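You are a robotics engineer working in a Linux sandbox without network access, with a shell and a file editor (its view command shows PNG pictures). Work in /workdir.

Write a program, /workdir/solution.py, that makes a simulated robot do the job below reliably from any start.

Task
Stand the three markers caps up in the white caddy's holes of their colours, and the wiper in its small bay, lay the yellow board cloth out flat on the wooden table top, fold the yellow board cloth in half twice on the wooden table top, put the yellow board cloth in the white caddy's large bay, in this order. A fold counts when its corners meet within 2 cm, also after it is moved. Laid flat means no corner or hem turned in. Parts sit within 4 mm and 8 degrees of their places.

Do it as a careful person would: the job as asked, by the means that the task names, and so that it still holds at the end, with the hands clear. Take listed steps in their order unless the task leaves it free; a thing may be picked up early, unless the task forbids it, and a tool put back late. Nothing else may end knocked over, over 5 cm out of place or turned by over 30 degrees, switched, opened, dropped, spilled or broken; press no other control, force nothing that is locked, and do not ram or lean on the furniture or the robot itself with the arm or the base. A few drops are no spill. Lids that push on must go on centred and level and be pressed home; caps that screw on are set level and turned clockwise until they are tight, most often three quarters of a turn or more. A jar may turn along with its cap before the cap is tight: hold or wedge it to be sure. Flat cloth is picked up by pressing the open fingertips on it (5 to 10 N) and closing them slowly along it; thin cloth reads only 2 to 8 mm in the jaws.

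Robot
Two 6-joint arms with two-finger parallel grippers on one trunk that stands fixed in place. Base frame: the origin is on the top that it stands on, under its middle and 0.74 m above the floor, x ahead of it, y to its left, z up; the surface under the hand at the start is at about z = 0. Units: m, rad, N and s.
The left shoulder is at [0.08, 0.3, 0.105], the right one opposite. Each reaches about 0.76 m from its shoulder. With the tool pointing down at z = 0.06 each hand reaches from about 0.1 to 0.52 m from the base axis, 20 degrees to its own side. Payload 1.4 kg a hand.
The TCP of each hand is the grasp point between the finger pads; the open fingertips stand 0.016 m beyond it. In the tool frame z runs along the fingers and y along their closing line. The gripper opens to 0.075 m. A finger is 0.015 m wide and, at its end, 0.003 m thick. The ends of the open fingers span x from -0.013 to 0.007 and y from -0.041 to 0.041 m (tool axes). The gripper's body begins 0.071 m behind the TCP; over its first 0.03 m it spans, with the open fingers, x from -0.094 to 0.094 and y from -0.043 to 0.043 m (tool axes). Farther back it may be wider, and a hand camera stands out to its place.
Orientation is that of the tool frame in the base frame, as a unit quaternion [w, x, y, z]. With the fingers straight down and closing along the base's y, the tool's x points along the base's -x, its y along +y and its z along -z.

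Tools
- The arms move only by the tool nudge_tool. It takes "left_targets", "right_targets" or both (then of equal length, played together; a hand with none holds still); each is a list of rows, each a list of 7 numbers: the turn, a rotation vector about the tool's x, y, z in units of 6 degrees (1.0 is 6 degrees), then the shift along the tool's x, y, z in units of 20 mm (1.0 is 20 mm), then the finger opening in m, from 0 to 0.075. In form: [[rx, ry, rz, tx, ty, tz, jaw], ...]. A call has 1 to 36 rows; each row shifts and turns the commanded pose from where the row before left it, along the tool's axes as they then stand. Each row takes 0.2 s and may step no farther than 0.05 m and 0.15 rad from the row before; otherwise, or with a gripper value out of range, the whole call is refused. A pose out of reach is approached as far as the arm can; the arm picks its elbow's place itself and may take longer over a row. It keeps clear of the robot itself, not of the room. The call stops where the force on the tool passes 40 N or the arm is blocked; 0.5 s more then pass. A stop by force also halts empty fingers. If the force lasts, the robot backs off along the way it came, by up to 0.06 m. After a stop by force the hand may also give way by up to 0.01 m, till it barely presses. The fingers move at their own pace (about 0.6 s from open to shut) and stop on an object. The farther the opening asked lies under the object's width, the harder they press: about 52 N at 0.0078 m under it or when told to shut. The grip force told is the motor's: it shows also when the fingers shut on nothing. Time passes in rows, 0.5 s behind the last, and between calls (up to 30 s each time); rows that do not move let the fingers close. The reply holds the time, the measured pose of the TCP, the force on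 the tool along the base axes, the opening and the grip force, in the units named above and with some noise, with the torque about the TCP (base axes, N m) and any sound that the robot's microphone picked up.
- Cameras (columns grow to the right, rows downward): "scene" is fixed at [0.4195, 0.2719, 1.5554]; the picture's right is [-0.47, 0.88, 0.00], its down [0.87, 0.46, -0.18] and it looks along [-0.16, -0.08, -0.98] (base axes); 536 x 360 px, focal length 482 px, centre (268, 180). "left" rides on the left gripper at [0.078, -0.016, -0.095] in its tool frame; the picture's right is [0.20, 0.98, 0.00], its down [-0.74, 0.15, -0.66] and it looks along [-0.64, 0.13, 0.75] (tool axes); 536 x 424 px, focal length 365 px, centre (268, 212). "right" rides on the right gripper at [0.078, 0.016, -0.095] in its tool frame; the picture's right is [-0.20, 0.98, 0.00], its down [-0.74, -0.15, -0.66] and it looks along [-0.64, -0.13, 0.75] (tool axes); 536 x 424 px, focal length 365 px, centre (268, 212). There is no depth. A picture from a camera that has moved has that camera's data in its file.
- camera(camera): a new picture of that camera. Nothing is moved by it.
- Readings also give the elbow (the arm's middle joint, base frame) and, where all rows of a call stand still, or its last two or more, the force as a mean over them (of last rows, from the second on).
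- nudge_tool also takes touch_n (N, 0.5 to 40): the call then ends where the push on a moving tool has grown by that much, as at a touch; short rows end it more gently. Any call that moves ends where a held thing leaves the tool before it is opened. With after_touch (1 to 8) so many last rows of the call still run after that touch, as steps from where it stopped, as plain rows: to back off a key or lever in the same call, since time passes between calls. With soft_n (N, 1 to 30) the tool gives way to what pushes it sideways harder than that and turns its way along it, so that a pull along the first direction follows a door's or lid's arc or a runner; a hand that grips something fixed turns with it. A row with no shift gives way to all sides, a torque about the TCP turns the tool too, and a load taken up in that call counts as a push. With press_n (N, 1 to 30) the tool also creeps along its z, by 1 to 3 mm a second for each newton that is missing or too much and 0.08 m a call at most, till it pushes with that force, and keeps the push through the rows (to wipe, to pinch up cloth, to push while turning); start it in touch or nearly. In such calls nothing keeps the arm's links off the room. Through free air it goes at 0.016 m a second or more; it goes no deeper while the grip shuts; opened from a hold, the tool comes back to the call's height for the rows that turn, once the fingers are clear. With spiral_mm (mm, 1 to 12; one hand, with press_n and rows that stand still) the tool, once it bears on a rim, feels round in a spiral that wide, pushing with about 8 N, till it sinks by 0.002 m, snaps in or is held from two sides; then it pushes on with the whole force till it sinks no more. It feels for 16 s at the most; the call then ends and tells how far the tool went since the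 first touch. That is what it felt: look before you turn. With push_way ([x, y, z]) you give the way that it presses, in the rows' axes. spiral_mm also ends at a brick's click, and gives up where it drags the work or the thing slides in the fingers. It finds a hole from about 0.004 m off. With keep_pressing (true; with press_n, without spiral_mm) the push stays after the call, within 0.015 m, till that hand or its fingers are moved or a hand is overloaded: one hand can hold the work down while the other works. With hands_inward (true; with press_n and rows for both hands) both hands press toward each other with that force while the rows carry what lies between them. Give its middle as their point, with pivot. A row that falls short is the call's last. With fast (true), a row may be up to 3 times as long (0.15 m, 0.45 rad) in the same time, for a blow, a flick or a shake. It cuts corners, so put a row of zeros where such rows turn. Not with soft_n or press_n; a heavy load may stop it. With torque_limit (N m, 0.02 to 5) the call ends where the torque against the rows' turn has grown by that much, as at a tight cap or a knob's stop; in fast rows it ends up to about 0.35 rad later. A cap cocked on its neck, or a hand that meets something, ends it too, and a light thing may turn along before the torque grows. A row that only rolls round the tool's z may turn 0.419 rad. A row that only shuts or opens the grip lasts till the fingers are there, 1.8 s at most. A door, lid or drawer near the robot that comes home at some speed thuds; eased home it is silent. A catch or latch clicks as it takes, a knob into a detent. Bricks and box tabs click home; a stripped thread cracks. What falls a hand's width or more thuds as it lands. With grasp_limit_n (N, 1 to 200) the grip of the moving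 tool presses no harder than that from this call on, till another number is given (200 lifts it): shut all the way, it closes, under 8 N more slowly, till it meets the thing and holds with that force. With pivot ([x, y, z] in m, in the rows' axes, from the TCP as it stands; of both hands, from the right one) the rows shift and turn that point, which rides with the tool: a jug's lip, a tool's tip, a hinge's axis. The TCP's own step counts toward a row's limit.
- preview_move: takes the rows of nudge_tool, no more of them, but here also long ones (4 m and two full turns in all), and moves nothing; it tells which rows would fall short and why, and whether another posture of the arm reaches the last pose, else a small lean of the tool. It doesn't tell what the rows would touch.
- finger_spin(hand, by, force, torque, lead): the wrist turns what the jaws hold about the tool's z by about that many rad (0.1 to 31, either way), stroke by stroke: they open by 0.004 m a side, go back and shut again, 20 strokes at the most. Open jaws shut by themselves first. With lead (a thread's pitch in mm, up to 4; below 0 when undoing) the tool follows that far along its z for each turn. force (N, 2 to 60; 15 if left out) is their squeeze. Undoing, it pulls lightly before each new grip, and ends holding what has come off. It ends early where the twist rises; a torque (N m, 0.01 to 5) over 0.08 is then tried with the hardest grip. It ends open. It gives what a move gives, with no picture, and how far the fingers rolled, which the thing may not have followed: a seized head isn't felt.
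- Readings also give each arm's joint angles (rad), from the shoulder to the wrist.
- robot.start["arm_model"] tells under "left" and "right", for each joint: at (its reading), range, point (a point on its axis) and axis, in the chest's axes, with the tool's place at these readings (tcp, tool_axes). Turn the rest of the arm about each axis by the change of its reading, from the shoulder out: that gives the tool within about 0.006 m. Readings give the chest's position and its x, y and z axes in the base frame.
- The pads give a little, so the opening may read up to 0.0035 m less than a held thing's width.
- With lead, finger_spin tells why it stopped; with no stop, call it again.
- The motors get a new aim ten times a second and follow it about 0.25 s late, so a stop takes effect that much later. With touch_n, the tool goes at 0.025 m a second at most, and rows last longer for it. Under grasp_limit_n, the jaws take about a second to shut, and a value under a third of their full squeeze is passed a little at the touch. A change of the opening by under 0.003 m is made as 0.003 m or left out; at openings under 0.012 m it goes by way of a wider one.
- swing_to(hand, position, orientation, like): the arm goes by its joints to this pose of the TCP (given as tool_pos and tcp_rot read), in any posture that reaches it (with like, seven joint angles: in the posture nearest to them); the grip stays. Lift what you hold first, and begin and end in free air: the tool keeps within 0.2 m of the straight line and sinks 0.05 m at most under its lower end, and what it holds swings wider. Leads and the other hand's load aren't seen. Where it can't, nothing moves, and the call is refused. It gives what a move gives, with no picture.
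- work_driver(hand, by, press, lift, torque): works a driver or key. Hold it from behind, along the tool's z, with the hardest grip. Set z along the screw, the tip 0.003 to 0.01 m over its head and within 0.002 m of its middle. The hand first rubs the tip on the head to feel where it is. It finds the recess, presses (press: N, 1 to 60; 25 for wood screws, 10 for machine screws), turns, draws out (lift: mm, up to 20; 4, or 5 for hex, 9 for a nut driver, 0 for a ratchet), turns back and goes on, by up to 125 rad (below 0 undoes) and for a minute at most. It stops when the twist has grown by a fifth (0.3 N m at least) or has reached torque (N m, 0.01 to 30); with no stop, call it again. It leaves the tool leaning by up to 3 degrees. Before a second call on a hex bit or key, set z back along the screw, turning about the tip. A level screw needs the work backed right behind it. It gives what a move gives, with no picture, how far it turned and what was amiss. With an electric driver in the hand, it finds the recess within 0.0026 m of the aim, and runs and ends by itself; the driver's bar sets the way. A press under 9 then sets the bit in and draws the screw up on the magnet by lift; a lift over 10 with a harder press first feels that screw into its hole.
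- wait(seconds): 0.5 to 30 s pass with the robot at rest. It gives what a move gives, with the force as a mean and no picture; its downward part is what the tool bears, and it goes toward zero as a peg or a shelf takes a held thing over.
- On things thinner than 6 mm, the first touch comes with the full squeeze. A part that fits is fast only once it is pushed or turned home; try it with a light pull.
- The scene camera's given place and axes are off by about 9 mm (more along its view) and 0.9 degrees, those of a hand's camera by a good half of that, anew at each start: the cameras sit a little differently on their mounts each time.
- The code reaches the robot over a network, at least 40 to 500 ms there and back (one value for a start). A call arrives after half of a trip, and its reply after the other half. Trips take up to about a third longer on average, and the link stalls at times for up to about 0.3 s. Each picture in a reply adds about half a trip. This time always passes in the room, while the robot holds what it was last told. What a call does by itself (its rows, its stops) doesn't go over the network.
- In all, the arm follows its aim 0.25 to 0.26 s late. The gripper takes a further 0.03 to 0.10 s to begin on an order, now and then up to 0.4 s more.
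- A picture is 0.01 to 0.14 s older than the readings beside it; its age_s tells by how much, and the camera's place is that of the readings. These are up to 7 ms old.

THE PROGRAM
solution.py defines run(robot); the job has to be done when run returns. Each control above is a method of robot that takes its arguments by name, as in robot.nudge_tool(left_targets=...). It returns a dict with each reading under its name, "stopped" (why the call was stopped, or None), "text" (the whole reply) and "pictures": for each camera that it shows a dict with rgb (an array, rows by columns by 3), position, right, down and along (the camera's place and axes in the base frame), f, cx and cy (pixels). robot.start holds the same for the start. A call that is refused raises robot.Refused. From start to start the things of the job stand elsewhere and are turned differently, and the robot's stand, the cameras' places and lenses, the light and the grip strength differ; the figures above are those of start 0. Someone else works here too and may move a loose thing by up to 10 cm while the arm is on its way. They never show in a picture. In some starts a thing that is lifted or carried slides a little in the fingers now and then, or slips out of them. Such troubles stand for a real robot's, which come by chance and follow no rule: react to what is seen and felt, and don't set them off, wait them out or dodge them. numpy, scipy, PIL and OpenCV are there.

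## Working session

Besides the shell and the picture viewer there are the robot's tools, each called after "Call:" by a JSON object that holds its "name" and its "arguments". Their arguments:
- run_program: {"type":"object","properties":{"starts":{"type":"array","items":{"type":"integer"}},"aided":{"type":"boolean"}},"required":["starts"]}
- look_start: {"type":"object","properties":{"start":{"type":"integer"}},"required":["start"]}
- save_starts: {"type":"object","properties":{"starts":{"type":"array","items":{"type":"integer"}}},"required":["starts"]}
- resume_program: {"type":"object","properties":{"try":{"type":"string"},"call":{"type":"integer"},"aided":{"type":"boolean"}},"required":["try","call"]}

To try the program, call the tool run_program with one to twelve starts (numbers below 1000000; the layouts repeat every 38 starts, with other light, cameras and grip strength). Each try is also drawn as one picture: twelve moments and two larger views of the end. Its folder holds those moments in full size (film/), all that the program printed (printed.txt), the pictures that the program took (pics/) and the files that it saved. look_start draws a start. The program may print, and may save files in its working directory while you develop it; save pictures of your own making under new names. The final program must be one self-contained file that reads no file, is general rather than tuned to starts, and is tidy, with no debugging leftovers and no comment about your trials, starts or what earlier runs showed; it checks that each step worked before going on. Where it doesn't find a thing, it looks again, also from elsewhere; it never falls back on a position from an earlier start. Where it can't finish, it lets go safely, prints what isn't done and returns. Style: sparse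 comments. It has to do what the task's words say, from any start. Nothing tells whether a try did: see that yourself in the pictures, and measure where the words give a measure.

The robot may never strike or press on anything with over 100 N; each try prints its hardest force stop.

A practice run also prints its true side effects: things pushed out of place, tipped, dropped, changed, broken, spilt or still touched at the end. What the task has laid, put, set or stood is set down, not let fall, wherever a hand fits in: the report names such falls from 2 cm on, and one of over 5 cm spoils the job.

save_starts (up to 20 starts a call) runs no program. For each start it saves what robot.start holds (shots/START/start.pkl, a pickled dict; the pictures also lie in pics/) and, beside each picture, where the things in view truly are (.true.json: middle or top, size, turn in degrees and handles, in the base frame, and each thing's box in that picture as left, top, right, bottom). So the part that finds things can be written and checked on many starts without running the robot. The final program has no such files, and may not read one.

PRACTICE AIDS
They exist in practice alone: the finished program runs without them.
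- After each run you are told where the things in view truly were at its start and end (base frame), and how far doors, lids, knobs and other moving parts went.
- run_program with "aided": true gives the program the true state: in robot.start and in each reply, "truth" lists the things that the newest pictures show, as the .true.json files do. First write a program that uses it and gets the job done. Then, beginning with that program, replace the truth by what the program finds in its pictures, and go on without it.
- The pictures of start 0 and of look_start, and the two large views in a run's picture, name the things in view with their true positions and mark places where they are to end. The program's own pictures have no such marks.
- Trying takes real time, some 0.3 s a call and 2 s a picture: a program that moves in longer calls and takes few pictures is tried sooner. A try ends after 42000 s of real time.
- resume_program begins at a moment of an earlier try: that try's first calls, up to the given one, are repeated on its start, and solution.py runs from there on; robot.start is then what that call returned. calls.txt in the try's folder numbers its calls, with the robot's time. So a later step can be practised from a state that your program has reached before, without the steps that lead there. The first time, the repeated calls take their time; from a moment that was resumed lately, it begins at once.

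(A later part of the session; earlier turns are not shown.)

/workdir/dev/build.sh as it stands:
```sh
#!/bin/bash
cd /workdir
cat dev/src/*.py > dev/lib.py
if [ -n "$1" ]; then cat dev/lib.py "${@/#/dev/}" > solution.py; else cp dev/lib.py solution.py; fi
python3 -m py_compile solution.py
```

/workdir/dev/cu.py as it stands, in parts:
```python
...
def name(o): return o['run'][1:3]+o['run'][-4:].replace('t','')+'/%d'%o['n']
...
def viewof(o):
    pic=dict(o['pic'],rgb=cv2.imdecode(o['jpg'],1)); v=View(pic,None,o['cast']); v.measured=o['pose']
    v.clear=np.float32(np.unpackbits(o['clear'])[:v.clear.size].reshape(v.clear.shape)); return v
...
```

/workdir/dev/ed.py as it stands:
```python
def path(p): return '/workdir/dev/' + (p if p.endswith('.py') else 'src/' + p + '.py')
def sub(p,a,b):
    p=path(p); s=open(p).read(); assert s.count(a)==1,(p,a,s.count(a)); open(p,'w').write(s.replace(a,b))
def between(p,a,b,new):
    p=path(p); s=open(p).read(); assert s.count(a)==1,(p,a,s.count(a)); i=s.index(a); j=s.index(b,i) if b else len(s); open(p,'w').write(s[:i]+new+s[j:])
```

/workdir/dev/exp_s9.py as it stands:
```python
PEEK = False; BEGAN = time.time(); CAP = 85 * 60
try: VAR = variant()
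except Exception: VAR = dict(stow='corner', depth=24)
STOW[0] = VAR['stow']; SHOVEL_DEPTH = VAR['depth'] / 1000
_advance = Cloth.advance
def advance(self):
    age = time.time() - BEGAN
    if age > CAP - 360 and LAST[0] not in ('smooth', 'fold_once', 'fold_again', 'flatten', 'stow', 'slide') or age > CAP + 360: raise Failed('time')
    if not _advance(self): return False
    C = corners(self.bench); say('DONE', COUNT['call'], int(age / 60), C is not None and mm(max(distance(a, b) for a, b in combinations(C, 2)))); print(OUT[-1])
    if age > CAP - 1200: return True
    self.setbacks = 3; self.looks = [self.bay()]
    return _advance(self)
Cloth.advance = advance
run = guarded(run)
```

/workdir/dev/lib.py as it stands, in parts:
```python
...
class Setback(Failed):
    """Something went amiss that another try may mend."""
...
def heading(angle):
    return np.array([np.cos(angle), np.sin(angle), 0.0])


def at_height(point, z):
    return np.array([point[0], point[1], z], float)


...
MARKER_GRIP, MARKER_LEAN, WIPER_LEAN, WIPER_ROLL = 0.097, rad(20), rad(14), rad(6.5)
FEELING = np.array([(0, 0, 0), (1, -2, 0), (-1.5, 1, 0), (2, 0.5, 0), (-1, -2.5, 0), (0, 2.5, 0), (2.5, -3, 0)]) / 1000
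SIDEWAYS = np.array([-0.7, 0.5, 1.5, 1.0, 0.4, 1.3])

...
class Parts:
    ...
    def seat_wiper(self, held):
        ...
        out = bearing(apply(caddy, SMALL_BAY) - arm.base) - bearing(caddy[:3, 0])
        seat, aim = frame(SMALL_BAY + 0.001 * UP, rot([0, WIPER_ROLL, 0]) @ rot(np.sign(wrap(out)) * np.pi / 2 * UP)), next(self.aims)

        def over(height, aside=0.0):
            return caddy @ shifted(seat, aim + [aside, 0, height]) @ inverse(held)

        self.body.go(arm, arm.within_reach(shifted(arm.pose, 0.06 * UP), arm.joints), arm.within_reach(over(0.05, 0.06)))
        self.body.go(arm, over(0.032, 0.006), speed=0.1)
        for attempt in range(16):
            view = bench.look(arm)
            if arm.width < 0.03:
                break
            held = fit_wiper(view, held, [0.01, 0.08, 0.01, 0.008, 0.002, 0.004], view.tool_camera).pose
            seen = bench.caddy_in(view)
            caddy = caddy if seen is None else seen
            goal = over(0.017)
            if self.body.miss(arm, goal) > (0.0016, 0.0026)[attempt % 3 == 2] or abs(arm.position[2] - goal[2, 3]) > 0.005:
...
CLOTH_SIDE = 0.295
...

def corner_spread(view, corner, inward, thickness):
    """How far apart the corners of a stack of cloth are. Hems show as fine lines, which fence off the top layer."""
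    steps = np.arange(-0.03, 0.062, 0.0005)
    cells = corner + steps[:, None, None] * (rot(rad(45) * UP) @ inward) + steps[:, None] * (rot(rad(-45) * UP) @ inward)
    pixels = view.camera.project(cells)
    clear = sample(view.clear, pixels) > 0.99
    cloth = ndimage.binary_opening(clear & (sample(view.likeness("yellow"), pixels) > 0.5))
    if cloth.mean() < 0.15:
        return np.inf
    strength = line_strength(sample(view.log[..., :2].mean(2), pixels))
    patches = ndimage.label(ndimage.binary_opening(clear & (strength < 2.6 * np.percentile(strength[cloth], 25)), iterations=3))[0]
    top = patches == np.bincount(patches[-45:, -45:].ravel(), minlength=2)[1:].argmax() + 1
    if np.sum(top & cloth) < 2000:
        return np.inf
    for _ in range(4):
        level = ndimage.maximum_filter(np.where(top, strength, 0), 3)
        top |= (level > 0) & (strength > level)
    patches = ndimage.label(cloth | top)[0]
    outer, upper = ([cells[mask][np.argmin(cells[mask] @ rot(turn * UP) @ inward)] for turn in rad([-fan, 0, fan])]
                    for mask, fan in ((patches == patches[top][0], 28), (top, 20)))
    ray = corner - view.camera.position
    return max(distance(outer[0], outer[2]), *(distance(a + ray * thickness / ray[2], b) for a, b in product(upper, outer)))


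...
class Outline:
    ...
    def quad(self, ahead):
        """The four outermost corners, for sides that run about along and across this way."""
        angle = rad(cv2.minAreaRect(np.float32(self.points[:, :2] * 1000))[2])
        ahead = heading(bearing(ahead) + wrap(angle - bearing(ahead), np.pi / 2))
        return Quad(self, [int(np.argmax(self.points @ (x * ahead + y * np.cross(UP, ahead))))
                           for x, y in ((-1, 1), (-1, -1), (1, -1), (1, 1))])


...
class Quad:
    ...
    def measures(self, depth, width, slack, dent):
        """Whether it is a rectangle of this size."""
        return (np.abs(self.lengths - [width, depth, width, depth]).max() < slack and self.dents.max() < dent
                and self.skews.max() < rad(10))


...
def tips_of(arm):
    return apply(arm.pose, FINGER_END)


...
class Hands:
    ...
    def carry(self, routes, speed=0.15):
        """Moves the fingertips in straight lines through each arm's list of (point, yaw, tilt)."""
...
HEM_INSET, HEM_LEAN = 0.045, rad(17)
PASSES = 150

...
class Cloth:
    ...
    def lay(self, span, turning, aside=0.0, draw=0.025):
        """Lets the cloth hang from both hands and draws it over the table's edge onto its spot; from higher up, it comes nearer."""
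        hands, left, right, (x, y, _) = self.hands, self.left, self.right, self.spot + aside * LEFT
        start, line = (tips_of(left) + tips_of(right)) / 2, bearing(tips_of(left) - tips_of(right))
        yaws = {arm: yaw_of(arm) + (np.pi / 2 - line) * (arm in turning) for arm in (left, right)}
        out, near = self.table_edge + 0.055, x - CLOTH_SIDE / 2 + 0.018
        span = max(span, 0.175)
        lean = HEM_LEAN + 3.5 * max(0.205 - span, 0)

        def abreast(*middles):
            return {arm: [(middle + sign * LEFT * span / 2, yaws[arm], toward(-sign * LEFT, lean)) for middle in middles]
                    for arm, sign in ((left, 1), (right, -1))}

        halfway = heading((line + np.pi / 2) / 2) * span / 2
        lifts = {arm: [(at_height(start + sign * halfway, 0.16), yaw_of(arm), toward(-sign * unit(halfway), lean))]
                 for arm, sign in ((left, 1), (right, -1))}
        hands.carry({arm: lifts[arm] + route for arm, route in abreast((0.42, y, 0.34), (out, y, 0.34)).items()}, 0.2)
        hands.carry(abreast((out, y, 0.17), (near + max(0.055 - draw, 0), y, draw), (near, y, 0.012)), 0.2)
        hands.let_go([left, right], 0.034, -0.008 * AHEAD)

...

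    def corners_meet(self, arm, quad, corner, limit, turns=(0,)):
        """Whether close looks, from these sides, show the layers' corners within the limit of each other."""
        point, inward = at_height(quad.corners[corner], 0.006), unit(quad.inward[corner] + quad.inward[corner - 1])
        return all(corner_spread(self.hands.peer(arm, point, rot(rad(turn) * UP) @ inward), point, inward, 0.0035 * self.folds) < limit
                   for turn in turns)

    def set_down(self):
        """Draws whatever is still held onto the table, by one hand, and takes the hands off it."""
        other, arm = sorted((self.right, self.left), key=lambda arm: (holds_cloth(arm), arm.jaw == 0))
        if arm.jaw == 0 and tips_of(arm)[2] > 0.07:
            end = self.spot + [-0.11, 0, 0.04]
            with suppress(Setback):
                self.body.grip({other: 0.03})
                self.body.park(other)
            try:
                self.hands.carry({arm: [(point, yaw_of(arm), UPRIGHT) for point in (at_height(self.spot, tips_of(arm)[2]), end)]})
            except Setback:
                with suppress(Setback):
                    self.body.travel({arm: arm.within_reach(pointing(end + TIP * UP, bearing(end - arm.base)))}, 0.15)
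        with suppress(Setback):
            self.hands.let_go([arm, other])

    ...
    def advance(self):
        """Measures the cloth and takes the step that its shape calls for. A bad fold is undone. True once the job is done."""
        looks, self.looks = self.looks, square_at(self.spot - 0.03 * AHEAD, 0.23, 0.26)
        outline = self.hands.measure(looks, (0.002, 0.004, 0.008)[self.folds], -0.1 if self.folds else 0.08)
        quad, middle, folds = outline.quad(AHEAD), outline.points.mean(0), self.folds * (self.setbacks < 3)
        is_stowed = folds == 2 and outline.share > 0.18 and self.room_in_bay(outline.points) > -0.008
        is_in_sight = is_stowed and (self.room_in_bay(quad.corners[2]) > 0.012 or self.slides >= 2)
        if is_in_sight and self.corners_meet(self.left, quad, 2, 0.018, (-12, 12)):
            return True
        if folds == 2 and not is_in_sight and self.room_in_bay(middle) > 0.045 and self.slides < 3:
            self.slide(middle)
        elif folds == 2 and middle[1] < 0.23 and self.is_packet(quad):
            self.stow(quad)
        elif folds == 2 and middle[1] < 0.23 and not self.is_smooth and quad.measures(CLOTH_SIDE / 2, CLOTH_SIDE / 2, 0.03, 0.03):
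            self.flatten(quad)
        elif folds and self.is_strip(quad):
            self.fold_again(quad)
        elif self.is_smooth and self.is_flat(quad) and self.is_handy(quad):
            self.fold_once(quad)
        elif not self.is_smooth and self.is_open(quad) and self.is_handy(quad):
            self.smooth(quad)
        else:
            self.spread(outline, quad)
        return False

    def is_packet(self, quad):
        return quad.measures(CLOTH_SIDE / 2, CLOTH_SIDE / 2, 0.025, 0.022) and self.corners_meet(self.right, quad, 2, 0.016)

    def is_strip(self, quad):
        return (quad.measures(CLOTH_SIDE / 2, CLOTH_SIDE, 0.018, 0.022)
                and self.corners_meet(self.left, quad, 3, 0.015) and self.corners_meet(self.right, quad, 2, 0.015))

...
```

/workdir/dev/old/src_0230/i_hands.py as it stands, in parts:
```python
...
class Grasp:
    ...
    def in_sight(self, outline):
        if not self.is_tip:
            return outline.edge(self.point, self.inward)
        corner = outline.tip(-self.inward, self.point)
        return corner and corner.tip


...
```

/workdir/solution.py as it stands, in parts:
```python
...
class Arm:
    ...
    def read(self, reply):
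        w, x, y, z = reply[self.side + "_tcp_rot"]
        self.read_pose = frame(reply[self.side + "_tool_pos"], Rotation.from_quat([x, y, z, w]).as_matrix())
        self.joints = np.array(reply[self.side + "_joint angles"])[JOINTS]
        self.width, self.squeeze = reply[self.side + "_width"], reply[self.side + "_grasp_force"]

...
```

```bash
cd /workdir && cp -r dev/src dev/src_087 && cat > dev/e4.py <<'EOF'
from ed import *
sub('h_outline','''    patches = ndimage.label(ndimage.binary_opening(clear & (strength < 2.6 * np.percentile(strength[cloth], 25)), iterations=3))[0]
''','''    lines = ndimage.label(clear & (strength > 2.5 * np.percentile(strength[cloth], 25)))[0]
    patches = ndimage.label(ndimage.binary_opening(clear & in_sight((lines > 0) & (np.bincount(lines.ravel())[lines] > 60), 165), iterations=3))[0]
''')
sub('h_outline','''def corner_spread(''','''def in_sight(fence, spot):
    """The cells that have no fence between them and this cell of the diagonal."""
    cells = np.indices(fence.shape)
    return ~np.any([fence[tuple(np.int32(cells + share * (spot - cells) + 0.5))] for share in np.linspace(0, 1, 120)], 0)


def corner_spread(''')
sub('g_parts','''FEELING = np.array([(0, 0, 0), (1, -2, 0), (-1.5, 1, 0), (2, 0.5, 0), (-1, -2.5, 0), (0, 2.5, 0), (2.5, -3, 0)]) / 1000
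''','''FEELING = [0.0012 * np.sqrt(k) * heading(2.4 * k + 1.6) for k in range(11)]
''')
sub('g_parts','for attempt in range(16):','for attempt in range(30):')
sub('j_cloth','''        hands.carry({arm: lifts[arm] + route for arm, route in abreast((0.42, y, 0.34), (out, y, 0.34)).items()}, 0.2)
''','''        hands.carry({arm: lifts[arm] + route for arm, route in abreast((0.42, y, 0.34)).items()}, 0.2)
        if max(left.width, right.width) < 0.00115:
            raise Setback("the cloth is held too weakly to hang beyond the table")
        hands.carry(abreast((out, y, 0.34)), 0.2)
''')
sub('j_cloth','''        if arm.jaw == 0 and tips_of(arm)[2] > 0.07:
            end = self.spot + [-0.11, 0, 0.04]
''','''        x, y, z = tips_of(arm)
        if arm.jaw == 0 and z > (0.03 if y < 0.45 else 0.07):
            over, end = (min(x, self.spot[0]), self.spot[1], z), self.spot + [-0.11, 0, 0.04]
''')
sub('j_cloth','for point in (at_height(self.spot, tips_of(arm)[2]), end)]','for point in (over, end)]')
sub('j_cloth','def corners_meet(self, arm, quad, corner, limit, turns=(0,)):','def corners_meet(self, arm, quad, corner, turns=(0,)):')
sub('j_cloth','show the layers\' corners within the limit of each other.','show the layers\' corners together.')
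sub('j_cloth','''0.0035 * self.folds) < limit
''','''0.0035 * self.folds) < CORNERS_APART
''')
sub('j_cloth','self.corners_meet(self.left, quad, 2, 0.018, (-12, 12))','self.corners_meet(self.left, quad, 2, (-12, 12))')
sub('j_cloth','self.corners_meet(self.right, quad, 2, 0.016)','self.corners_meet(self.right, quad, 2)')
sub('j_cloth','''        return (quad.measures(CLOTH_SIDE / 2, CLOTH_SIDE, 0.018, 0.022)
                and self.corners_meet(self.left, quad, 3, 0.015) and self.corners_meet(self.right, quad, 2, 0.015))''','''        """A hem that is shorter than the fold is rucked or has a corner turned in."""
        return (quad.measures(CLOTH_SIDE / 2, CLOTH_SIDE, 0.018, 0.022) and quad.lengths[2] > quad.lengths[0] - 0.011
                and self.corners_meet(self.left, quad, 3) and self.corners_meet(self.right, quad, 2))''')
sub('j_cloth','PASSES = 150','CORNERS_APART, PASSES = 0.015, 150')
EOF
cd dev && python3 e4.py && cd .. && dev/build.sh && cat > dev/t93.py <<'EOF'
import sys; sys.path.insert(0,'dev'); from cu import *
import time; t=time.time()
E=[1000*corner_spread(viewof(o),o['point'],o['inward'],0.0035*(1 if o['tag']=='fold_once' else 2)) for o in D]; print((time.time()-t)/len(D))
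print('FA',*['%s:%.0f/%.0f'%(name(o),e,o['true']) for o,e in zip(D,E) if e<15 and o['true']>19.5])
print('FR',*['%s:%.0f/%.0f'%(name(o),e,o['true']) for o,e in zip(D,E) if e>=15 and o['true']<14])
print(np.round(np.array(FEELING)[:,:2]*1000,1).tolist())
EOF
python3 dev/t93.py
```

```text
0.0742482944251665
FA 80106/1255:12/27 80106/1257:5/29 80115/1048:8/20 87135/967:12/26 87135/989:11/26 87135/1164:4/24 87135/1166:5/22 87136/699:12/45 87136/725:9/45 87136/727:10/45 87141/1095:14/20
FR 80110/766:28/13 80115/1050:17/12 80116/941:22/5 84118/1107:18/13 84119/573:19/11 84128/1357:28/13 84129/982:16/11 87130/1290:15/10 87131/460:42/9 87139/1335:15/14
[[-0.0, 0.0], [-0.8, -0.9], [1.7, 0.2], [-1.7, 1.2], [0.5, -2.4], [1.4, 2.3], [-2.8, -0.8], [2.9, -1.4], [-1.3, 3.2], [-1.3, -3.4], [3.4, 1.7]]
```

```bash
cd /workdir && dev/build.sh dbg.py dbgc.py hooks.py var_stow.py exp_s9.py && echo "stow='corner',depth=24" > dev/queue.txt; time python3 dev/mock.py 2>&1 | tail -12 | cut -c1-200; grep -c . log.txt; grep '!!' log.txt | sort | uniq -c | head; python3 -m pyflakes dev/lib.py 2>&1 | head
```

```text
spread 10.5
DONE 132 0 0
Traceback (most recent call last):
  File "/workdir/dev/mock.py", line 48, in <module>
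    cloth=Cloth(bench); cloth.put_away(); print('ok',robot.clock)
                        ~~~~~~~~~~~~~~^^
  File "/workdir/solution.py", line 2271, in g
    try: r = f(self, *a, **k)
             ~^^^^^^^^^^^^^^^
  File "/workdir/solution.py", line 2107, in put_away
    raise Failed("the cloth could not be folded and put away")
solution.Failed: the cloth could not be folded and put away
0
python3.13: No module named pyflakes
real	0m11.088s
user	0m10.435s
sys	0m1.028s
```

```bash
cd /workdir && cat dev/src/a_base.py; cat dev/src/e_calibration.py dev/src/f_bench.py
```

```text
"""Tidies markers, a wiper and a board cloth into a caddy with a two-armed robot."""
from contextlib import suppress
from copy import copy
from functools import partial
from itertools import cycle, product

import cv2
import numpy as np
from scipy import ndimage
from scipy.optimize import least_squares
from scipy.spatial.transform import Rotation

UP = np.array([0.0, 0.0, 1.0])
DOWN = np.diag([-1.0, 1.0, -1.0])
JOINTS = [0, 1, 3, 4, 5, 6]
ELBOW = np.eye(6)[2]
JAW_OPEN = 0.075
TIP = 0.016
rad = np.radians


class Failed(Exception):
    """A step could not be done."""


class Setback(Failed):
    """Something went amiss that another try may mend."""


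def rot(vector):
    return cv2.Rodrigues(np.array(vector, float))[0]


def rotvec(matrix):
    return Rotation.from_matrix(matrix).as_rotvec()


def nearest_rotation(matrix):
    u, _, v = np.linalg.svd(matrix)
    return u @ v


def unit(vector):
    return np.asarray(vector, float) / (np.linalg.norm(vector) + 1e-12)


def distance(a, b):
    return float(np.linalg.norm(np.subtract(a, b)))


def wrap(angle, period=2 * np.pi):
    return (angle + period / 2) % period - period / 2


def bearing(vector):
    return float(np.arctan2(vector[1], vector[0]))


def heading(angle):
    return np.array([np.cos(angle), np.sin(angle), 0.0])


def at_height(point, z):
    return np.array([point[0], point[1], z], float)


def crossing(lines):
    """The point nearest to these lines, each a point and a way, and how far they miss it."""
    planes, start = [np.eye(3) - np.outer(way, way) for _, way in lines], lines[-1][0]
    pull = sum(plane @ (point - start) for plane, (point, _) in zip(planes, lines))
    nearest = start + np.linalg.lstsq(sum(planes), pull, rcond=1e-6)[0]
    return nearest, max(np.linalg.norm(plane @ (nearest - point)) for plane, (point, _) in zip(planes, lines))


def frame(position, axes):
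    pose = np.eye(4)
    pose[:3, :3], pose[:3, 3] = axes, position
    return pose


def flat_frame(x, y, yaw, z=0.0):
    return frame([x, y, z], rot(yaw * UP))


def twist(vector):
    return frame(vector[3:6], rot(vector[:3]))


def inverse(pose):
    return frame(-pose[:3, :3].T @ pose[:3, 3], pose[:3, :3].T)


def apply(pose, points):
    return np.asarray(points, float) @ pose[:3, :3].T + pose[:3, 3]


def shifted(pose, shift):
    return frame(pose[:3, 3] + shift, pose[:3, :3])


def blend(a, b, share):
    turn = rotvec(a[:3, :3].T @ b[:3, :3])
    return frame(a[:3, 3] + share * (b[:3, 3] - a[:3, 3]), a[:3, :3] @ rot(share * turn))


def pointing(position, yaw, lean=0.0):
    """Tool pose with the fingers down, leaning forward along yaw; the jaws close across yaw."""
    return frame(position, rot(yaw * UP) @ rot([0, -lean, 0]) @ DOWN)


class Camera:
    def __init__(self, pose, picture):
        self.pose, self.f = pose, picture["f"]
        self.centre = np.array([picture["cx"], picture["cy"]]) - 0.5
        self.position = pose[:3, 3]

    def project(self, points):
        local = (np.asarray(points, float) - self.position) @ self.pose[:3, :3]
        return local[..., :2] / np.maximum(local[..., 2:], 1e-3) * self.f + self.centre

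    def rays(self, pixels):
        flat = (np.asarray(pixels, float) - self.centre) / self.f
        return np.concatenate([flat, np.ones_like(flat[..., :1])], -1) @ self.pose[:3, :3].T

    def on_plane(self, pixels, z):
        rays = self.rays(pixels)
        return self.position + rays * (z - self.position[2]) / np.minimum(rays[..., 2:], -1e-3)


def given_pose(picture):
    axes = np.array([picture["right"], picture["down"], picture["along"]]).T
    return frame(picture["position"], nearest_rotation(axes))


class Arm:
    """Kinematics of one arm. Its offsets (six of the joints, three of the base) and its camera mount get calibrated."""

    def __init__(self, side, start):
        model, chest = start["arm_model"][side], np.array(start["chest position"])
        self.side = side
        self.at = np.array(model["at"])[JOINTS]
        self.limits = np.array(model["range"])[JOINTS]
        self.points = np.array(model["point"])[JOINTS] + chest
        self.axes = np.array([unit(a) for a in np.array(model["axis"])[JOINTS]])
        self.home = frame(model["tcp"] + chest, nearest_rotation(np.array(model["tool_axes"]).T))
        self.base = at_height(self.points[0], 0.0)
        self.offsets = np.zeros(9)
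        self.jaw = start[side + "_width"]
        self.load = np.zeros((0, 3))
        self.read(start)
        self.given_mount = inverse(self.read_pose) @ given_pose(start["pictures"][side])
        self.mount = self.given_mount

    def read(self, reply):
        w, x, y, z = reply[self.side + "_tcp_rot"]
        self.read_pose = frame(reply[self.side + "_tool_pos"], Rotation.from_quat([x, y, z, w]).as_matrix())
        self.joints = np.array(reply[self.side + "_joint angles"])[JOINTS]
        self.width, self.squeeze = reply[self.side + "_width"], reply[self.side + "_grasp_force"]

    def links(self, joints, offsets):
        pose, points, axes = frame(offsets[6:], np.eye(3)), [], []
        for point, axis, angle in zip(self.points, self.axes, joints + offsets[:6] - self.at):
            points.append(apply(pose, point))
            axes.append(pose[:3, :3] @ axis)
            turn = rot(axis * angle)
            pose = pose @ frame(point - turn @ point, turn)
        return pose @ self.home, np.array(points), np.array(axes)

    def forward(self, joints):
        """The tool's pose as it is read at these joint readings."""
        return self.links(joints, np.zeros(9))[0]

    def true_pose(self, joints):
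        return self.links(joints, self.offsets)[0]

    def skeleton(self, joints):
        """Points along the links, the hand and its camera."""
        pose, points, _ = self.links(joints, self.offsets)
        bends = np.r_[points, apply(pose, [[0, 0, -0.1], [0.1, 0, -0.11], [0, 0, -0.09], [0, 0, -0.02]])]
        return np.concatenate([np.linspace(a, b, int(distance(a, b) / 0.025) + 2) for a, b in zip(bends, bends[1:])])

    def correction(self, joints, offsets=None):
        return self.links(joints, self.offsets if offsets is None else offsets)[0] @ inverse(self.forward(joints))

    @property
    def pose(self):
        return self.correction(self.joints) @ self.read_pose

    @property
    def position(self):
        return self.pose[:3, 3]

    def solve(self, goal, seed=None, margin=0.02):
        """Joint readings that put the true tool at the goal, or None."""
        if seed is None:
            toward = bearing(goal[:3, 3] - self.base) * self.axes[0, 2]
            seed = [toward, 0.5, 1.4, 1.2, 1.57, 0.0]
        lowest, highest = self.limits[:, 0] + margin + 3 * max(margin, 0) * ELBOW, self.limits[:, 1] - margin
        joints, sizes = seed + ELBOW * max(0.3 - seed[2], 0), [np.inf] * 4
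        for _ in range(40):
            pose, points, axes = self.links(joints, self.offsets)
            error = np.r_[goal[:3, 3] - pose[:3, 3], 0.3 * rotvec(goal[:3, :3] @ pose[:3, :3].T)]
            sizes.append(np.linalg.norm(error))
            if sizes[-1] < 1e-4:
                return joints
            if sizes[-1] > 0.9 * sizes[-5]:
                break
            jacobian = np.c_[np.cross(axes, pose[:3, 3] - points), 0.3 * axes].T
            step = np.linalg.solve(jacobian.T @ jacobian + 2e-5 * np.eye(6), jacobian.T @ error)
            step *= min(1.0, 0.5 / np.abs(step).max())
            joints = np.clip(joints + step, lowest, highest)
        return None

    def within_reach(self, goal, seed=None, margin=0.05):
        """The goal, leaning away from the arm's base (or back) by as little as it takes to reach it."""
        across = np.cross(unit(at_height(goal[:3, 3], 0.0) - self.base), UP)
        for lean in rad([0, 4, 8, 12, 16, 20, -8, 25, 30, -16, 36, 42, 50, 60, 70]):
            pose = frame(goal[:3, 3], rot(across * lean) @ goal[:3, :3])
            if self.solve(pose, seed, margin) is not None:
                return pose
        raise Setback(f"the {self.side} hand cannot reach {np.round(goal[:3, 3], 2)}")

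    def trace(self, poses, joints):
        """Joint readings along straight lines through the poses."""
        route, count = [], 4 if len(poses) < 5 else 1
        for a, b in zip(poses, poses[1:]):
            for k in range(count):
                joints = self.solve(blend(a, b, (k + 1) / count), joints, margin=-0.03)
                if joints is None:
                    raise Setback(f"the {self.side} hand cannot reach {np.round(b[:3, 3], 2)}")
                route.append(joints)
        return route


def unpack(pose):
    return np.r_[rotvec(pose[:3, :3]), pose[:3, 3]]


class Calibration:
    """Fits the arms' joint offsets and camera mounts, and the caddy's pose, to views of it and of the open fingers."""

    ARM_SPREAD = [0.008, 0.008, 0.012] + [0.04] * 3 + [0.002] * 3 + [0.007] * 3 + [0.004] * 3
    SPREAD = np.array(2 * ARM_SPREAD + [0.004, 0.004, 0.3, 0.1, 0.1, 0.002])
    NOISE = np.diag(np.r_[[rad(0.15)] * 3, [0.001] * 3] ** 2)

    def __init__(self, arms, caddy):
        self.arms, self.guess, self.caddy = arms, caddy, caddy
        self.state = np.zeros(len(self.SPREAD))
        self.sightings, self.rings, self.tips = [], [], {}
        self.backdrops = {arm: [] for arm in arms}

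    def add_edges(self, view, search=False):
        fit = fit_caddy(view, self.caddy, search)
        if fit.share > 0.62:
            whiten = np.linalg.cholesky(np.linalg.inv(fit.covariance + self.NOISE)).T
            self.sightings.append((view, inverse(view.camera.pose) @ fit.pose, whiten))

    def add_rings(self, view, colours):
        for colour, hole in zip(colours, HOLES):
            expected = view.camera.project(apply(self.caddy, hole))
            pixels = sorted(map(view.camera.project, find_rings(view, colour)), key=lambda pixel: distance(pixel, expected))
            if pixels and distance(pixels[0], expected) < 130:
                self.rings.append((view, hole, pixels[0]))

    def add_fingers(self, view):
        """Only the fingers stay dark in all pictures."""
        self.backdrops[view.arm].append(view.grey.max(2))
        brightness = np.float32(np.percentile(self.backdrops[view.arm], 80, axis=0))
        for sign in (-1, 1):
            point = finger_points(FINGERTIP, view.width, sign)
            pixel = find_fingertip(brightness, Camera(view.arm.given_mount, view.picture).project(point))
            if pixel is not None:
                self.tips[view.arm, sign] = view, point, pixel

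    def split(self, state):
        """Whatever the offsets, the tool's position is about right in the rest posture."""
        values, arms = state * self.SPREAD, {}
        for arm, part in zip(self.arms, values[:-6].reshape(2, -1)):
            strayed = arm.links(arm.at, np.r_[part[:6], 0, 0, 0])[0][:3, 3] - arm.home[:3, 3]
            arms[arm] = np.r_[part[:6], part[6:9] - strayed], arm.given_mount @ twist(part[9:])
        return arms, self.guess @ twist(values[-6:])

    def misses(self, state):
        arms, caddy = self.split(state)
        eyes = {view: inverse(caddy) @ view.arm.correction(view.joints, arms[view.arm][0]) @ view.read_pose @ arms[view.arm][1]
                for view in {entry[0] for entry in self.sightings + self.rings}}
        edges = [whiten @ unpack(seen @ eyes[view]) for view, seen, whiten in self.sightings]
        rings = [(Camera(eyes[view], view.picture).project(hole) - pixel) / 2 for view, hole, pixel in self.rings]
        tips = [Camera(arms[view.arm][1], view.picture).project(point) - pixel for view, point, pixel in self.tips.values()]
        return np.concatenate([*edges, *rings, *tips, state])

    def solve(self):
        """Updates the arms and returns each view's misfit, in units of its noise."""
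        result = least_squares(self.misses, self.state, loss="soft_l1", f_scale=2.0, ftol=1e-3, max_nfev=20)
        self.state = result.x
        arms, self.caddy = self.split(self.state)
        for arm in self.arms:
            arm.offsets, arm.mount = arms[arm]
        return np.sqrt(np.mean(result.fun[:6 * len(self.sightings)].reshape(-1, 6) ** 2, 1))


# Joint readings from which each hand's camera sees the caddy; the first joint counts from the caddy's bearing.
CADDY_POSTURES = {
    "left": [[0.73, -0.28, 2.33, 0.67, 2.73, -1.47], [0.47, 0.12, 1.74, 1.36, 2.15, -0.2], [-0.19, 0.3, 1.36, 1.33, 1.48, -1.36],
             [-0.17, 0.5, 1.17, 1.39, 1.71, 0.68], [-0.88, 0.28, 1.67, 1.16, 0.63, 0.23], [-0.83, -0.28, 1.95, 0.83, 1.03, 1.76]],
    "right": [[-0.06, 0.61, 0.97, 0.6, 2.06, -1.83], [-0.27, 0.55, 1.16, 0.51, 1.42, -1.84], [-0.25, 0.5, 1.45, -0.07, 1.54, -1.91],
              [-0.34, 0.85, 1.15, -0.04, 0.47, 1.53]]}


class Bench:
    """Finds the things on the table."""

    def __init__(self, robot):
        self.body = Body(robot)
        self.left, self.right = self.body.left, self.body.right
        self.casts, self.views = {}, []
        self.caddy, self.hole_colours = None, None

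    def look(self, arm=None):
        name = "scene" if arm is None else arm.side
        picture = self.body.call("camera", camera=name)["pictures"][name]
        if name not in self.casts:
            self.casts[name] = colour_cast([View(picture, arm)])
        view = View(picture, arm, self.casts[name])
        self.views = [view] + self.views[:9]
        return view

    def look_over(self, arm, point, yaw=None, back=0.04):
        yaw = bearing(point - arm.base) if yaw is None else yaw
        out = at_height(point, 0) - back * heading(yaw) - arm.base
        place = arm.base + unit(out) * max(np.linalg.norm(out), 0.13) + 0.125 * UP
        self.body.travel({arm: arm.within_reach(self.body.over_posts(pointing(place, yaw)))})
        return self.look(arm)

    def search(self, name, spot, colours):
        """What spot finds in the newest views or in new ones of the whole table. Patches of its colours are looked at first."""
        arm, views, visited = self.left, list(self.views), [UP]
        places = [arm.base + reach * heading(rad(angle))
                  for reach, angles in ((0.3, (-15, 20, 55, -50, 85)), (0.18, (70, 10, -50)), (0.4, (-55, -25, 5, 35, 65))) for angle in angles]
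        for _ in range(24):
            for view in views:
                found = spot(view)
                if found is not None:
                    return found
            clues = [blob.centre for view in views for colour in colours for blob in view.blobs(colour, 0.012, 2.5e-4, 6e-3)]
            places = [clue for clue in clues if 0.12 < distance(clue, arm.base) < 0.5 and clue[1] > 0 and not self.is_placed(clue)] + places
            places = [place for place in places if min(distance(place, other) for other in visited) > 0.035]
            if not places:
                break
            visited.append(places[0])
            arm.jaw = JAW_OPEN
            views = [self.look_over(arm, places[0], back=0.075), self.look()]
        raise Failed(f"the {name} was not found")

    def is_placed(self, point):
        return self.caddy is not None and on_holes(self.caddy, point)

    def survey(self):
        """Finds the caddy and calibrates both arms on it."""
        for _ in range(3):
            self.body.park(self.right)
            self.views = []
            first = self.look_over(self.left, self.left.base + 0.3 * heading(rad(-35)))
            self.look()
            rough, self.hole_colours = self.search("caddy", rough_caddy, ["green"])
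            calibration = Calibration([self.left, self.right], rough)
            views = self.circle_caddy(calibration, first)
            views += self.circle_caddy(calibration, self.look_over(self.right, self.right.base + 0.42 * heading(rad(65))))
            self.body.park(self.right)
            calibration.solve()
            calibration.sightings, calibration.rings = [], []
            for view in views:
                calibration.add_edges(view)
            if np.sum(calibration.solve() < 2.5) >= len(views) - 1:
                self.caddy = calibration.caddy
                return
        raise Failed("the caddy could not be measured")

    def circle_caddy(self, calibration, first):
        arm, views = first.arm, []
        calibration.add_fingers(first)
        calibration.solve()
        for posture in CADDY_POSTURES[arm.side]:
            self.body.travel({arm: posture + np.eye(6)[0] * bearing(calibration.caddy[:3, 3] - arm.base) * arm.axes[0, 2]})
            views.append(self.look(arm))
            calibration.add_fingers(views[-1])
            calibration.add_rings(views[-1], self.hole_colours)
            calibration.solve()
            calibration.add_edges(views[-1], search=len(views) < 3)
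        return views

    def caddy_in(self, view):
        """The caddy's pose as this view sees it, or None."""
        view = view.without("orange").without("yellow")
        fit = fit_caddy(view, self.caddy, spread=CALIBRATED)
        if fit.share < 0.55:
            guess = caddy_at_rings(view, self.caddy, self.hole_colours)
            others = [fit_caddy(view, guess, spread=CALIBRATED), fit_caddy(view, guess, search=True)]
            fit = max(zip([fit] + others, (0.05, 0.05, -0.1)), key=lambda pair: pair[0].share + pair[1])[0]
        if fit.share < 0.42 or fit.count < 30:
            return None
        if distance(fit.pose[:3, 3], self.caddy[:3, 3]) > 0.008:
            old, self.caddy = self.caddy, flat_frame(*fit.pose[:2, 3], bearing(fit.pose[:3, 0]))
            self.body.posts = [apply(self.caddy @ inverse(old), post) for post in self.body.posts]
        return fit.pose
```

```bash
cd /workdir && sed -n 140,240p dev/src/c_vision.py; sed -n 148,240p dev/src/d_things.py; dev/build.sh; cat > dev/unused.py <<'EOF'
import ast,collections
src=open('solution.py').read(); t=ast.parse(src)
loads=collections.Counter(n.id for n in ast.walk(t) if isinstance(n,ast.Name) and isinstance(n.ctx,ast.Load))
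attrs=collections.Counter(n.attr for n in ast.walk(t) if isinstance(n,ast.Attribute) and isinstance(n.ctx,ast.Load))
for n in ast.walk(t):
    if isinstance(n,(ast.FunctionDef,ast.ClassDef)) and not loads[n.name]+attrs[n.name] and not n.name.startswith('__'): print('unused def',n.name)
    if isinstance(n,ast.Name) and isinstance(n.ctx,ast.Store) and not loads[n.id]: print('unused name',n.id,n.lineno)
    if isinstance(n,ast.Attribute) and isinstance(n.ctx,ast.Store) and not attrs[n.attr]: print('unused attr',n.attr,n.lineno)
    if isinstance(n,(ast.Import,ast.ImportFrom)):
        for a in n.names:
            if not loads[a.asname or a.name]: print('unused import',a.name)
    if isinstance(n,ast.FunctionDef):
        L={m.id for m in ast.walk(n) if isinstance(m,ast.Name) and isinstance(m.ctx,ast.Load)}
        for a in n.args.args:
            if a.arg not in L: print('unused arg',n.name,a.arg)
        for m in ast.walk(n):
            if isinstance(m,ast.Name) and isinstance(m.ctx,ast.Store) and m.id not in L and m.id!='_': print('unused local',n.name,m.id)
print(len(src.splitlines()),max(map(len,src.splitlines())), sum(len(l)>140 for l in src.splitlines()))
EOF
python3 dev/unused.py
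```

```text
    def to_cells(self, points):
        return (np.asarray(points, float)[..., :2] - self.origin) / self.step


def colour_cast(views):
    """What light and camera add to the log colours, taken from the table's wood."""
    plan = Plan((0.1, 0.45), (-0.1, 0.55), 0.005)
    logs = np.concatenate([plan.draw(v, np.log(v.grey + 4))[plan.draw(v, v.clear) > 0.99] for v in views])
    chroma = logs - logs[:, 1:2]
    typical = np.median(chroma, 0)
    for _ in range(5):
        typical = np.median(chroma[np.linalg.norm(chroma - typical, axis=1) < 0.15], 0)
    return typical - WOOD


def match_edges(view, image, camera, points, tangents, reach):
    """For each model point in sight, the strongest edge within reach pixels along its normal."""
    pixels = camera.project(points)
    along = camera.project(points + 1e-3 * tangents) - pixels
    along /= np.linalg.norm(along, axis=1, keepdims=True) + 1e-9
    normals = along[:, ::-1] * [-1, 1]
    steps = np.arange(-reach - 1, reach + 1.01, 0.5)
    lines = pixels[:, None] + normals[:, None] * steps[None, :, None]
    profiles = sum(sample(image, lines + k * along[:, None]) for k in (-2, 0, 2)).reshape(*lines.shape[:2], -1) / 3
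    slope = np.linalg.norm(profiles[:, 2:] - profiles[:, :-2], axis=2)
    left, middle, right = slope[:, :-2], slope[:, 1:-1], slope[:, 2:]
    steps = steps[2:-2]
    usable = sample(view.clear, lines) > 0.99
    score = middle * np.exp(-0.5 * (steps / reach) ** 2) * (middle >= left) * (middle > right)
    score *= usable[:, :-4] & usable[:, 4:]
    best = np.arange(len(points)), score.argmax(1)
    offset = steps[best[1]] + 0.25 * (left - right)[best] / np.minimum((left - 2 * middle + right)[best], -1e-6)
    in_sight = usable[:, len(steps) // 2 + 2]
    good = in_sight & (score[best] > 0.035)
    return good, pixels + normals * offset[:, None], normals, int(in_sight.sum())


class Fit:
    """A thing's pose fitted to edges in pictures. spread is how far its six freedoms (turns, then shifts,
    in the axes of pivot) may be from the guess; model(eye) gives the edges that are seen from eye."""

    def __init__(self, sights, model, guess, spread, stages, pivot=None):
        pivot = guess if pivot is None else pivot
        spread, rest = np.array(spread, float), inverse(pivot) @ guess
        state = np.zeros(6)
        self.pose, self.share, self.count, self.covariance = guess, 0.0, 0, np.diag(spread ** 2)
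        for colour, reach in stages:
            matches, total = [], 0
            for view, camera in sights:
                points, tangents = model(apply(inverse(self.pose), camera.position))
                image = view.log if colour is None else view.likeness(colour)
                good, pixels, normals, seen = match_edges(view, image, camera, apply(self.pose, points),
                                                          tangents @ self.pose[:3, :3].T, reach)
                matches.append((camera, points[good], pixels[good], normals[good]))
                total += seen
            if sum(len(m[1]) for m in matches) < 10:
                self.share, self.count = 0.0, 0
                return

            def misses(x):
                pose = pivot @ twist(x * spread) @ rest
                return np.concatenate([((c.project(apply(pose, p)) - u) * n).sum(1) for c, p, u, n in matches])

            scale = reach / 4
            for _ in range(5):
                miss = misses(state)
                weight = 1 / (1 + (miss / scale) ** 2) / (2 * scale) ** 2
                jacobian = np.array([misses(state + 1e-3 * e) - miss for e in np.eye(6)]).T / 1e-3
                normal = jacobian.T * weight @ jacobian + np.eye(6)
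                state = state - np.linalg.solve(normal, jacobian.T * weight @ miss + state)
            self.pose = pivot @ twist(state * spread) @ rest
            self.count = int((np.abs(misses(state)) < 0.9).sum())
            self.share = self.count / max(total, 1)
            self.covariance = np.linalg.inv(normal) * np.outer(spread, spread)


def segments(pairs, spacing):
    points, tangents = [], []
    for a, b in np.array(pairs, float):
        count = max(2, int(distance(a, b) / spacing))
        points.append(a + (b - a) * (np.arange(count)[:, None] + 1) / (count + 1))
        tangents.append(np.tile(unit(b - a), (count, 1)))
    return np.concatenate(points), np.concatenate(tangents)


def arc(centre, radius, first, second, angles):
    cos, sin = np.cos(angles)[:, None], np.sin(angles)[:, None]
    return centre + radius * (cos * first + sin * second), cos * second - sin * first


def joined(parts):
    return tuple(np.concatenate(column) for column in zip(*parts))
def fit_caddy(view, guess, search=False, spread=FREE):
    """The caddy as this view sees it. With search, the guess is only good at the rings."""
    sights = [(view, view.camera)]
    if not search:
        return Fit(sights, caddy_edges, guess, spread, [(None, r) for r in (8, 5, 3, 2)], view.camera.pose)
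    pivot = guess @ frame(HOLES[1], np.eye(3))
    rings = Fit(sights, ring_edges, guess, FREE, [(None, r) for r in (8, 6, 4, 3, 2)], pivot).pose
    pivot = rings @ frame(HOLES[1], np.eye(3))
    starts = [pivot @ twist([0, tilt, 0, 0, 0, 0]) @ inverse(pivot) @ rings for tilt in rad([0, -1.5, 1.5, -3, 3])]
    return max((fit_caddy(view, start) for start in starts), key=lambda fit: fit.count)


def rough_marker(view, colour, caddy, z=0.0):
    """The pose of a marker that lies at this height, from its cap and its band, or None."""
    blobs = [b for b in view.blobs(colour, z + MARKER_RADIUS, 8e-5, 3e-3) if not on_holes(caddy, b.centre)]
    white, camera = view.likeness("white"), view.camera
    best, least = None, 0.02
    for cap in blobs:
        for band in blobs:
            misfit = abs(distance(cap.centre, band.centre) - (CAP_MIDDLE - BAND_MIDDLE))
            if cap.area > 1.25 * band.area and cap.area > 3e-4 and not cap.cut and misfit < least:
                between = band.centre + np.outer([0.3, 0.4, 0.5], cap.centre - band.centre)
                if sample(white, camera.project(between)).mean() > 0.4:
                    best, least = (cap, band), misfit
    if best is None:
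        return None
    yaw = bearing(best[0].centre - best[1].centre)
    foot = (best[0].centre + best[1].centre - heading(yaw) * (CAP_MIDDLE + BAND_MIDDLE)) / 2
    return flat_frame(foot[0], foot[1], yaw, z + MARKER_RADIUS)


def on_holes(caddy, point):
    x, y, _ = apply(inverse(caddy), point)
    return abs(x - HOLES[0, 0]) < 0.035 and abs(y) < 0.11


def fit_marker(view, colour, guess, spread):
    stages = [(colour, 8), (colour, 5), (None, 4), (None, 2), (None, 2)]
    return Fit([(view, view.camera)], marker_edges, guess, [1e-4, *spread[1:]], stages, guess @ frame([0.09, 0, 0], np.eye(3)))


def held_marker(view, colour, guess):
    """The fit, in the tool's frame, of the marker between the jaws; it may have slid or turned there."""
    camera = view.tool_camera

    def fit(pose):
        return Fit([(view, camera)], marker_edges, pose, [1e-4, 0.04, 0.01, 0.004, 0.002, 0.003],
                   [(None, r) for r in (6, 4, 2, 2)], pose @ frame([0.1, 0, 0], np.eye(3)))

    fits = [fit(guess)]
    if fits[0].share < 0.8:
        likeness = (view.likeness(colour) - 0.4) * view.clear
        points, labels = marker_paint(apply(inverse(guess), camera.position))
        shifts = np.array([(x, 0, z) for x in np.arange(-0.024, 0.025, 0.002) for z in np.arange(-0.008, 0.009, 0.002)])
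        for angle in rad(np.arange(-30, 31, 3)):
            turned = twist([0, angle, 0, 0, 0, 0]) @ guess
            scores = sample(likeness, camera.project(apply(turned, points) + shifts[:, None])) @ labels
            fits.append(fit(shifted(turned, shifts[scores.argmax()])))
    return max(fits, key=lambda fit: fit.share * min(fit.count, 35))


def rough_wiper(view, z=0.0):
    blobs = [b for b in view.blobs("orange", z + 0.022, 2e-3, 0.014) if not b.cut or b.area > 4.5e-3]
    if not blobs:
        return None
    blob = max(blobs, key=lambda b: b.area)
    return flat_frame(*blob.centre[:2], blob.axis, z)


def fit_wiper(view, guess, spread, camera=None):
    stages = [("orange", r) for r in (14, 10, 6, 3)] + [(None, 2), (None, 2)]
    return Fit([(view, camera or view.camera)], wiper_edges, guess, spread, stages)


def lying(rough, fit):
    """The pose of a thing that lies on the table or, if that does not fit well, on something else."""
    best, merit = None, 0.0
    for z in (0.0, 0.008, 0.02, 0.035):
        guess = rough(z)
        if guess is not None and merit < 0.8:
            result = fit(guess, ON_SOMETHING if z else ON_TABLE)
            if result.share > merit + 0.05:
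                best, merit = result.pose, result.share
    if best is None:
        raise Setback("a thing has moved")
    return best
unused arg ring_edges eye
unused def run
unused arg miss self
unused arg parking self
unused arg postures self
unused arg is_open self
unused name _ 556
unused name SPREAD 881
unused name NOISE 882
unused name _ 1346
unused name _ 39
unused name _ 200
unused attr reply 252
unused name _ 320
unused name _ 390
unused name _ 817
unused name _ 978
unused name _ 998
unused name _ 1107
unused name _ 1189
unused name _ 1585
unused name _ 1650
unused name _ 1841
unused name _ 1857
unused name _ 2099
unused name _ 178
unused attr reply 258
unused name _ 610
unused name _ 1806
unused name _ 1899
unused name _ 1944
unused name _ 69
unused name _ 70
unused name _ 1360
unused name _ 72
unused name _ 1621
unused name _ 1987
unused name _ 1514
unused name _ 1514
unused name _ 1515
2172 155 8
```

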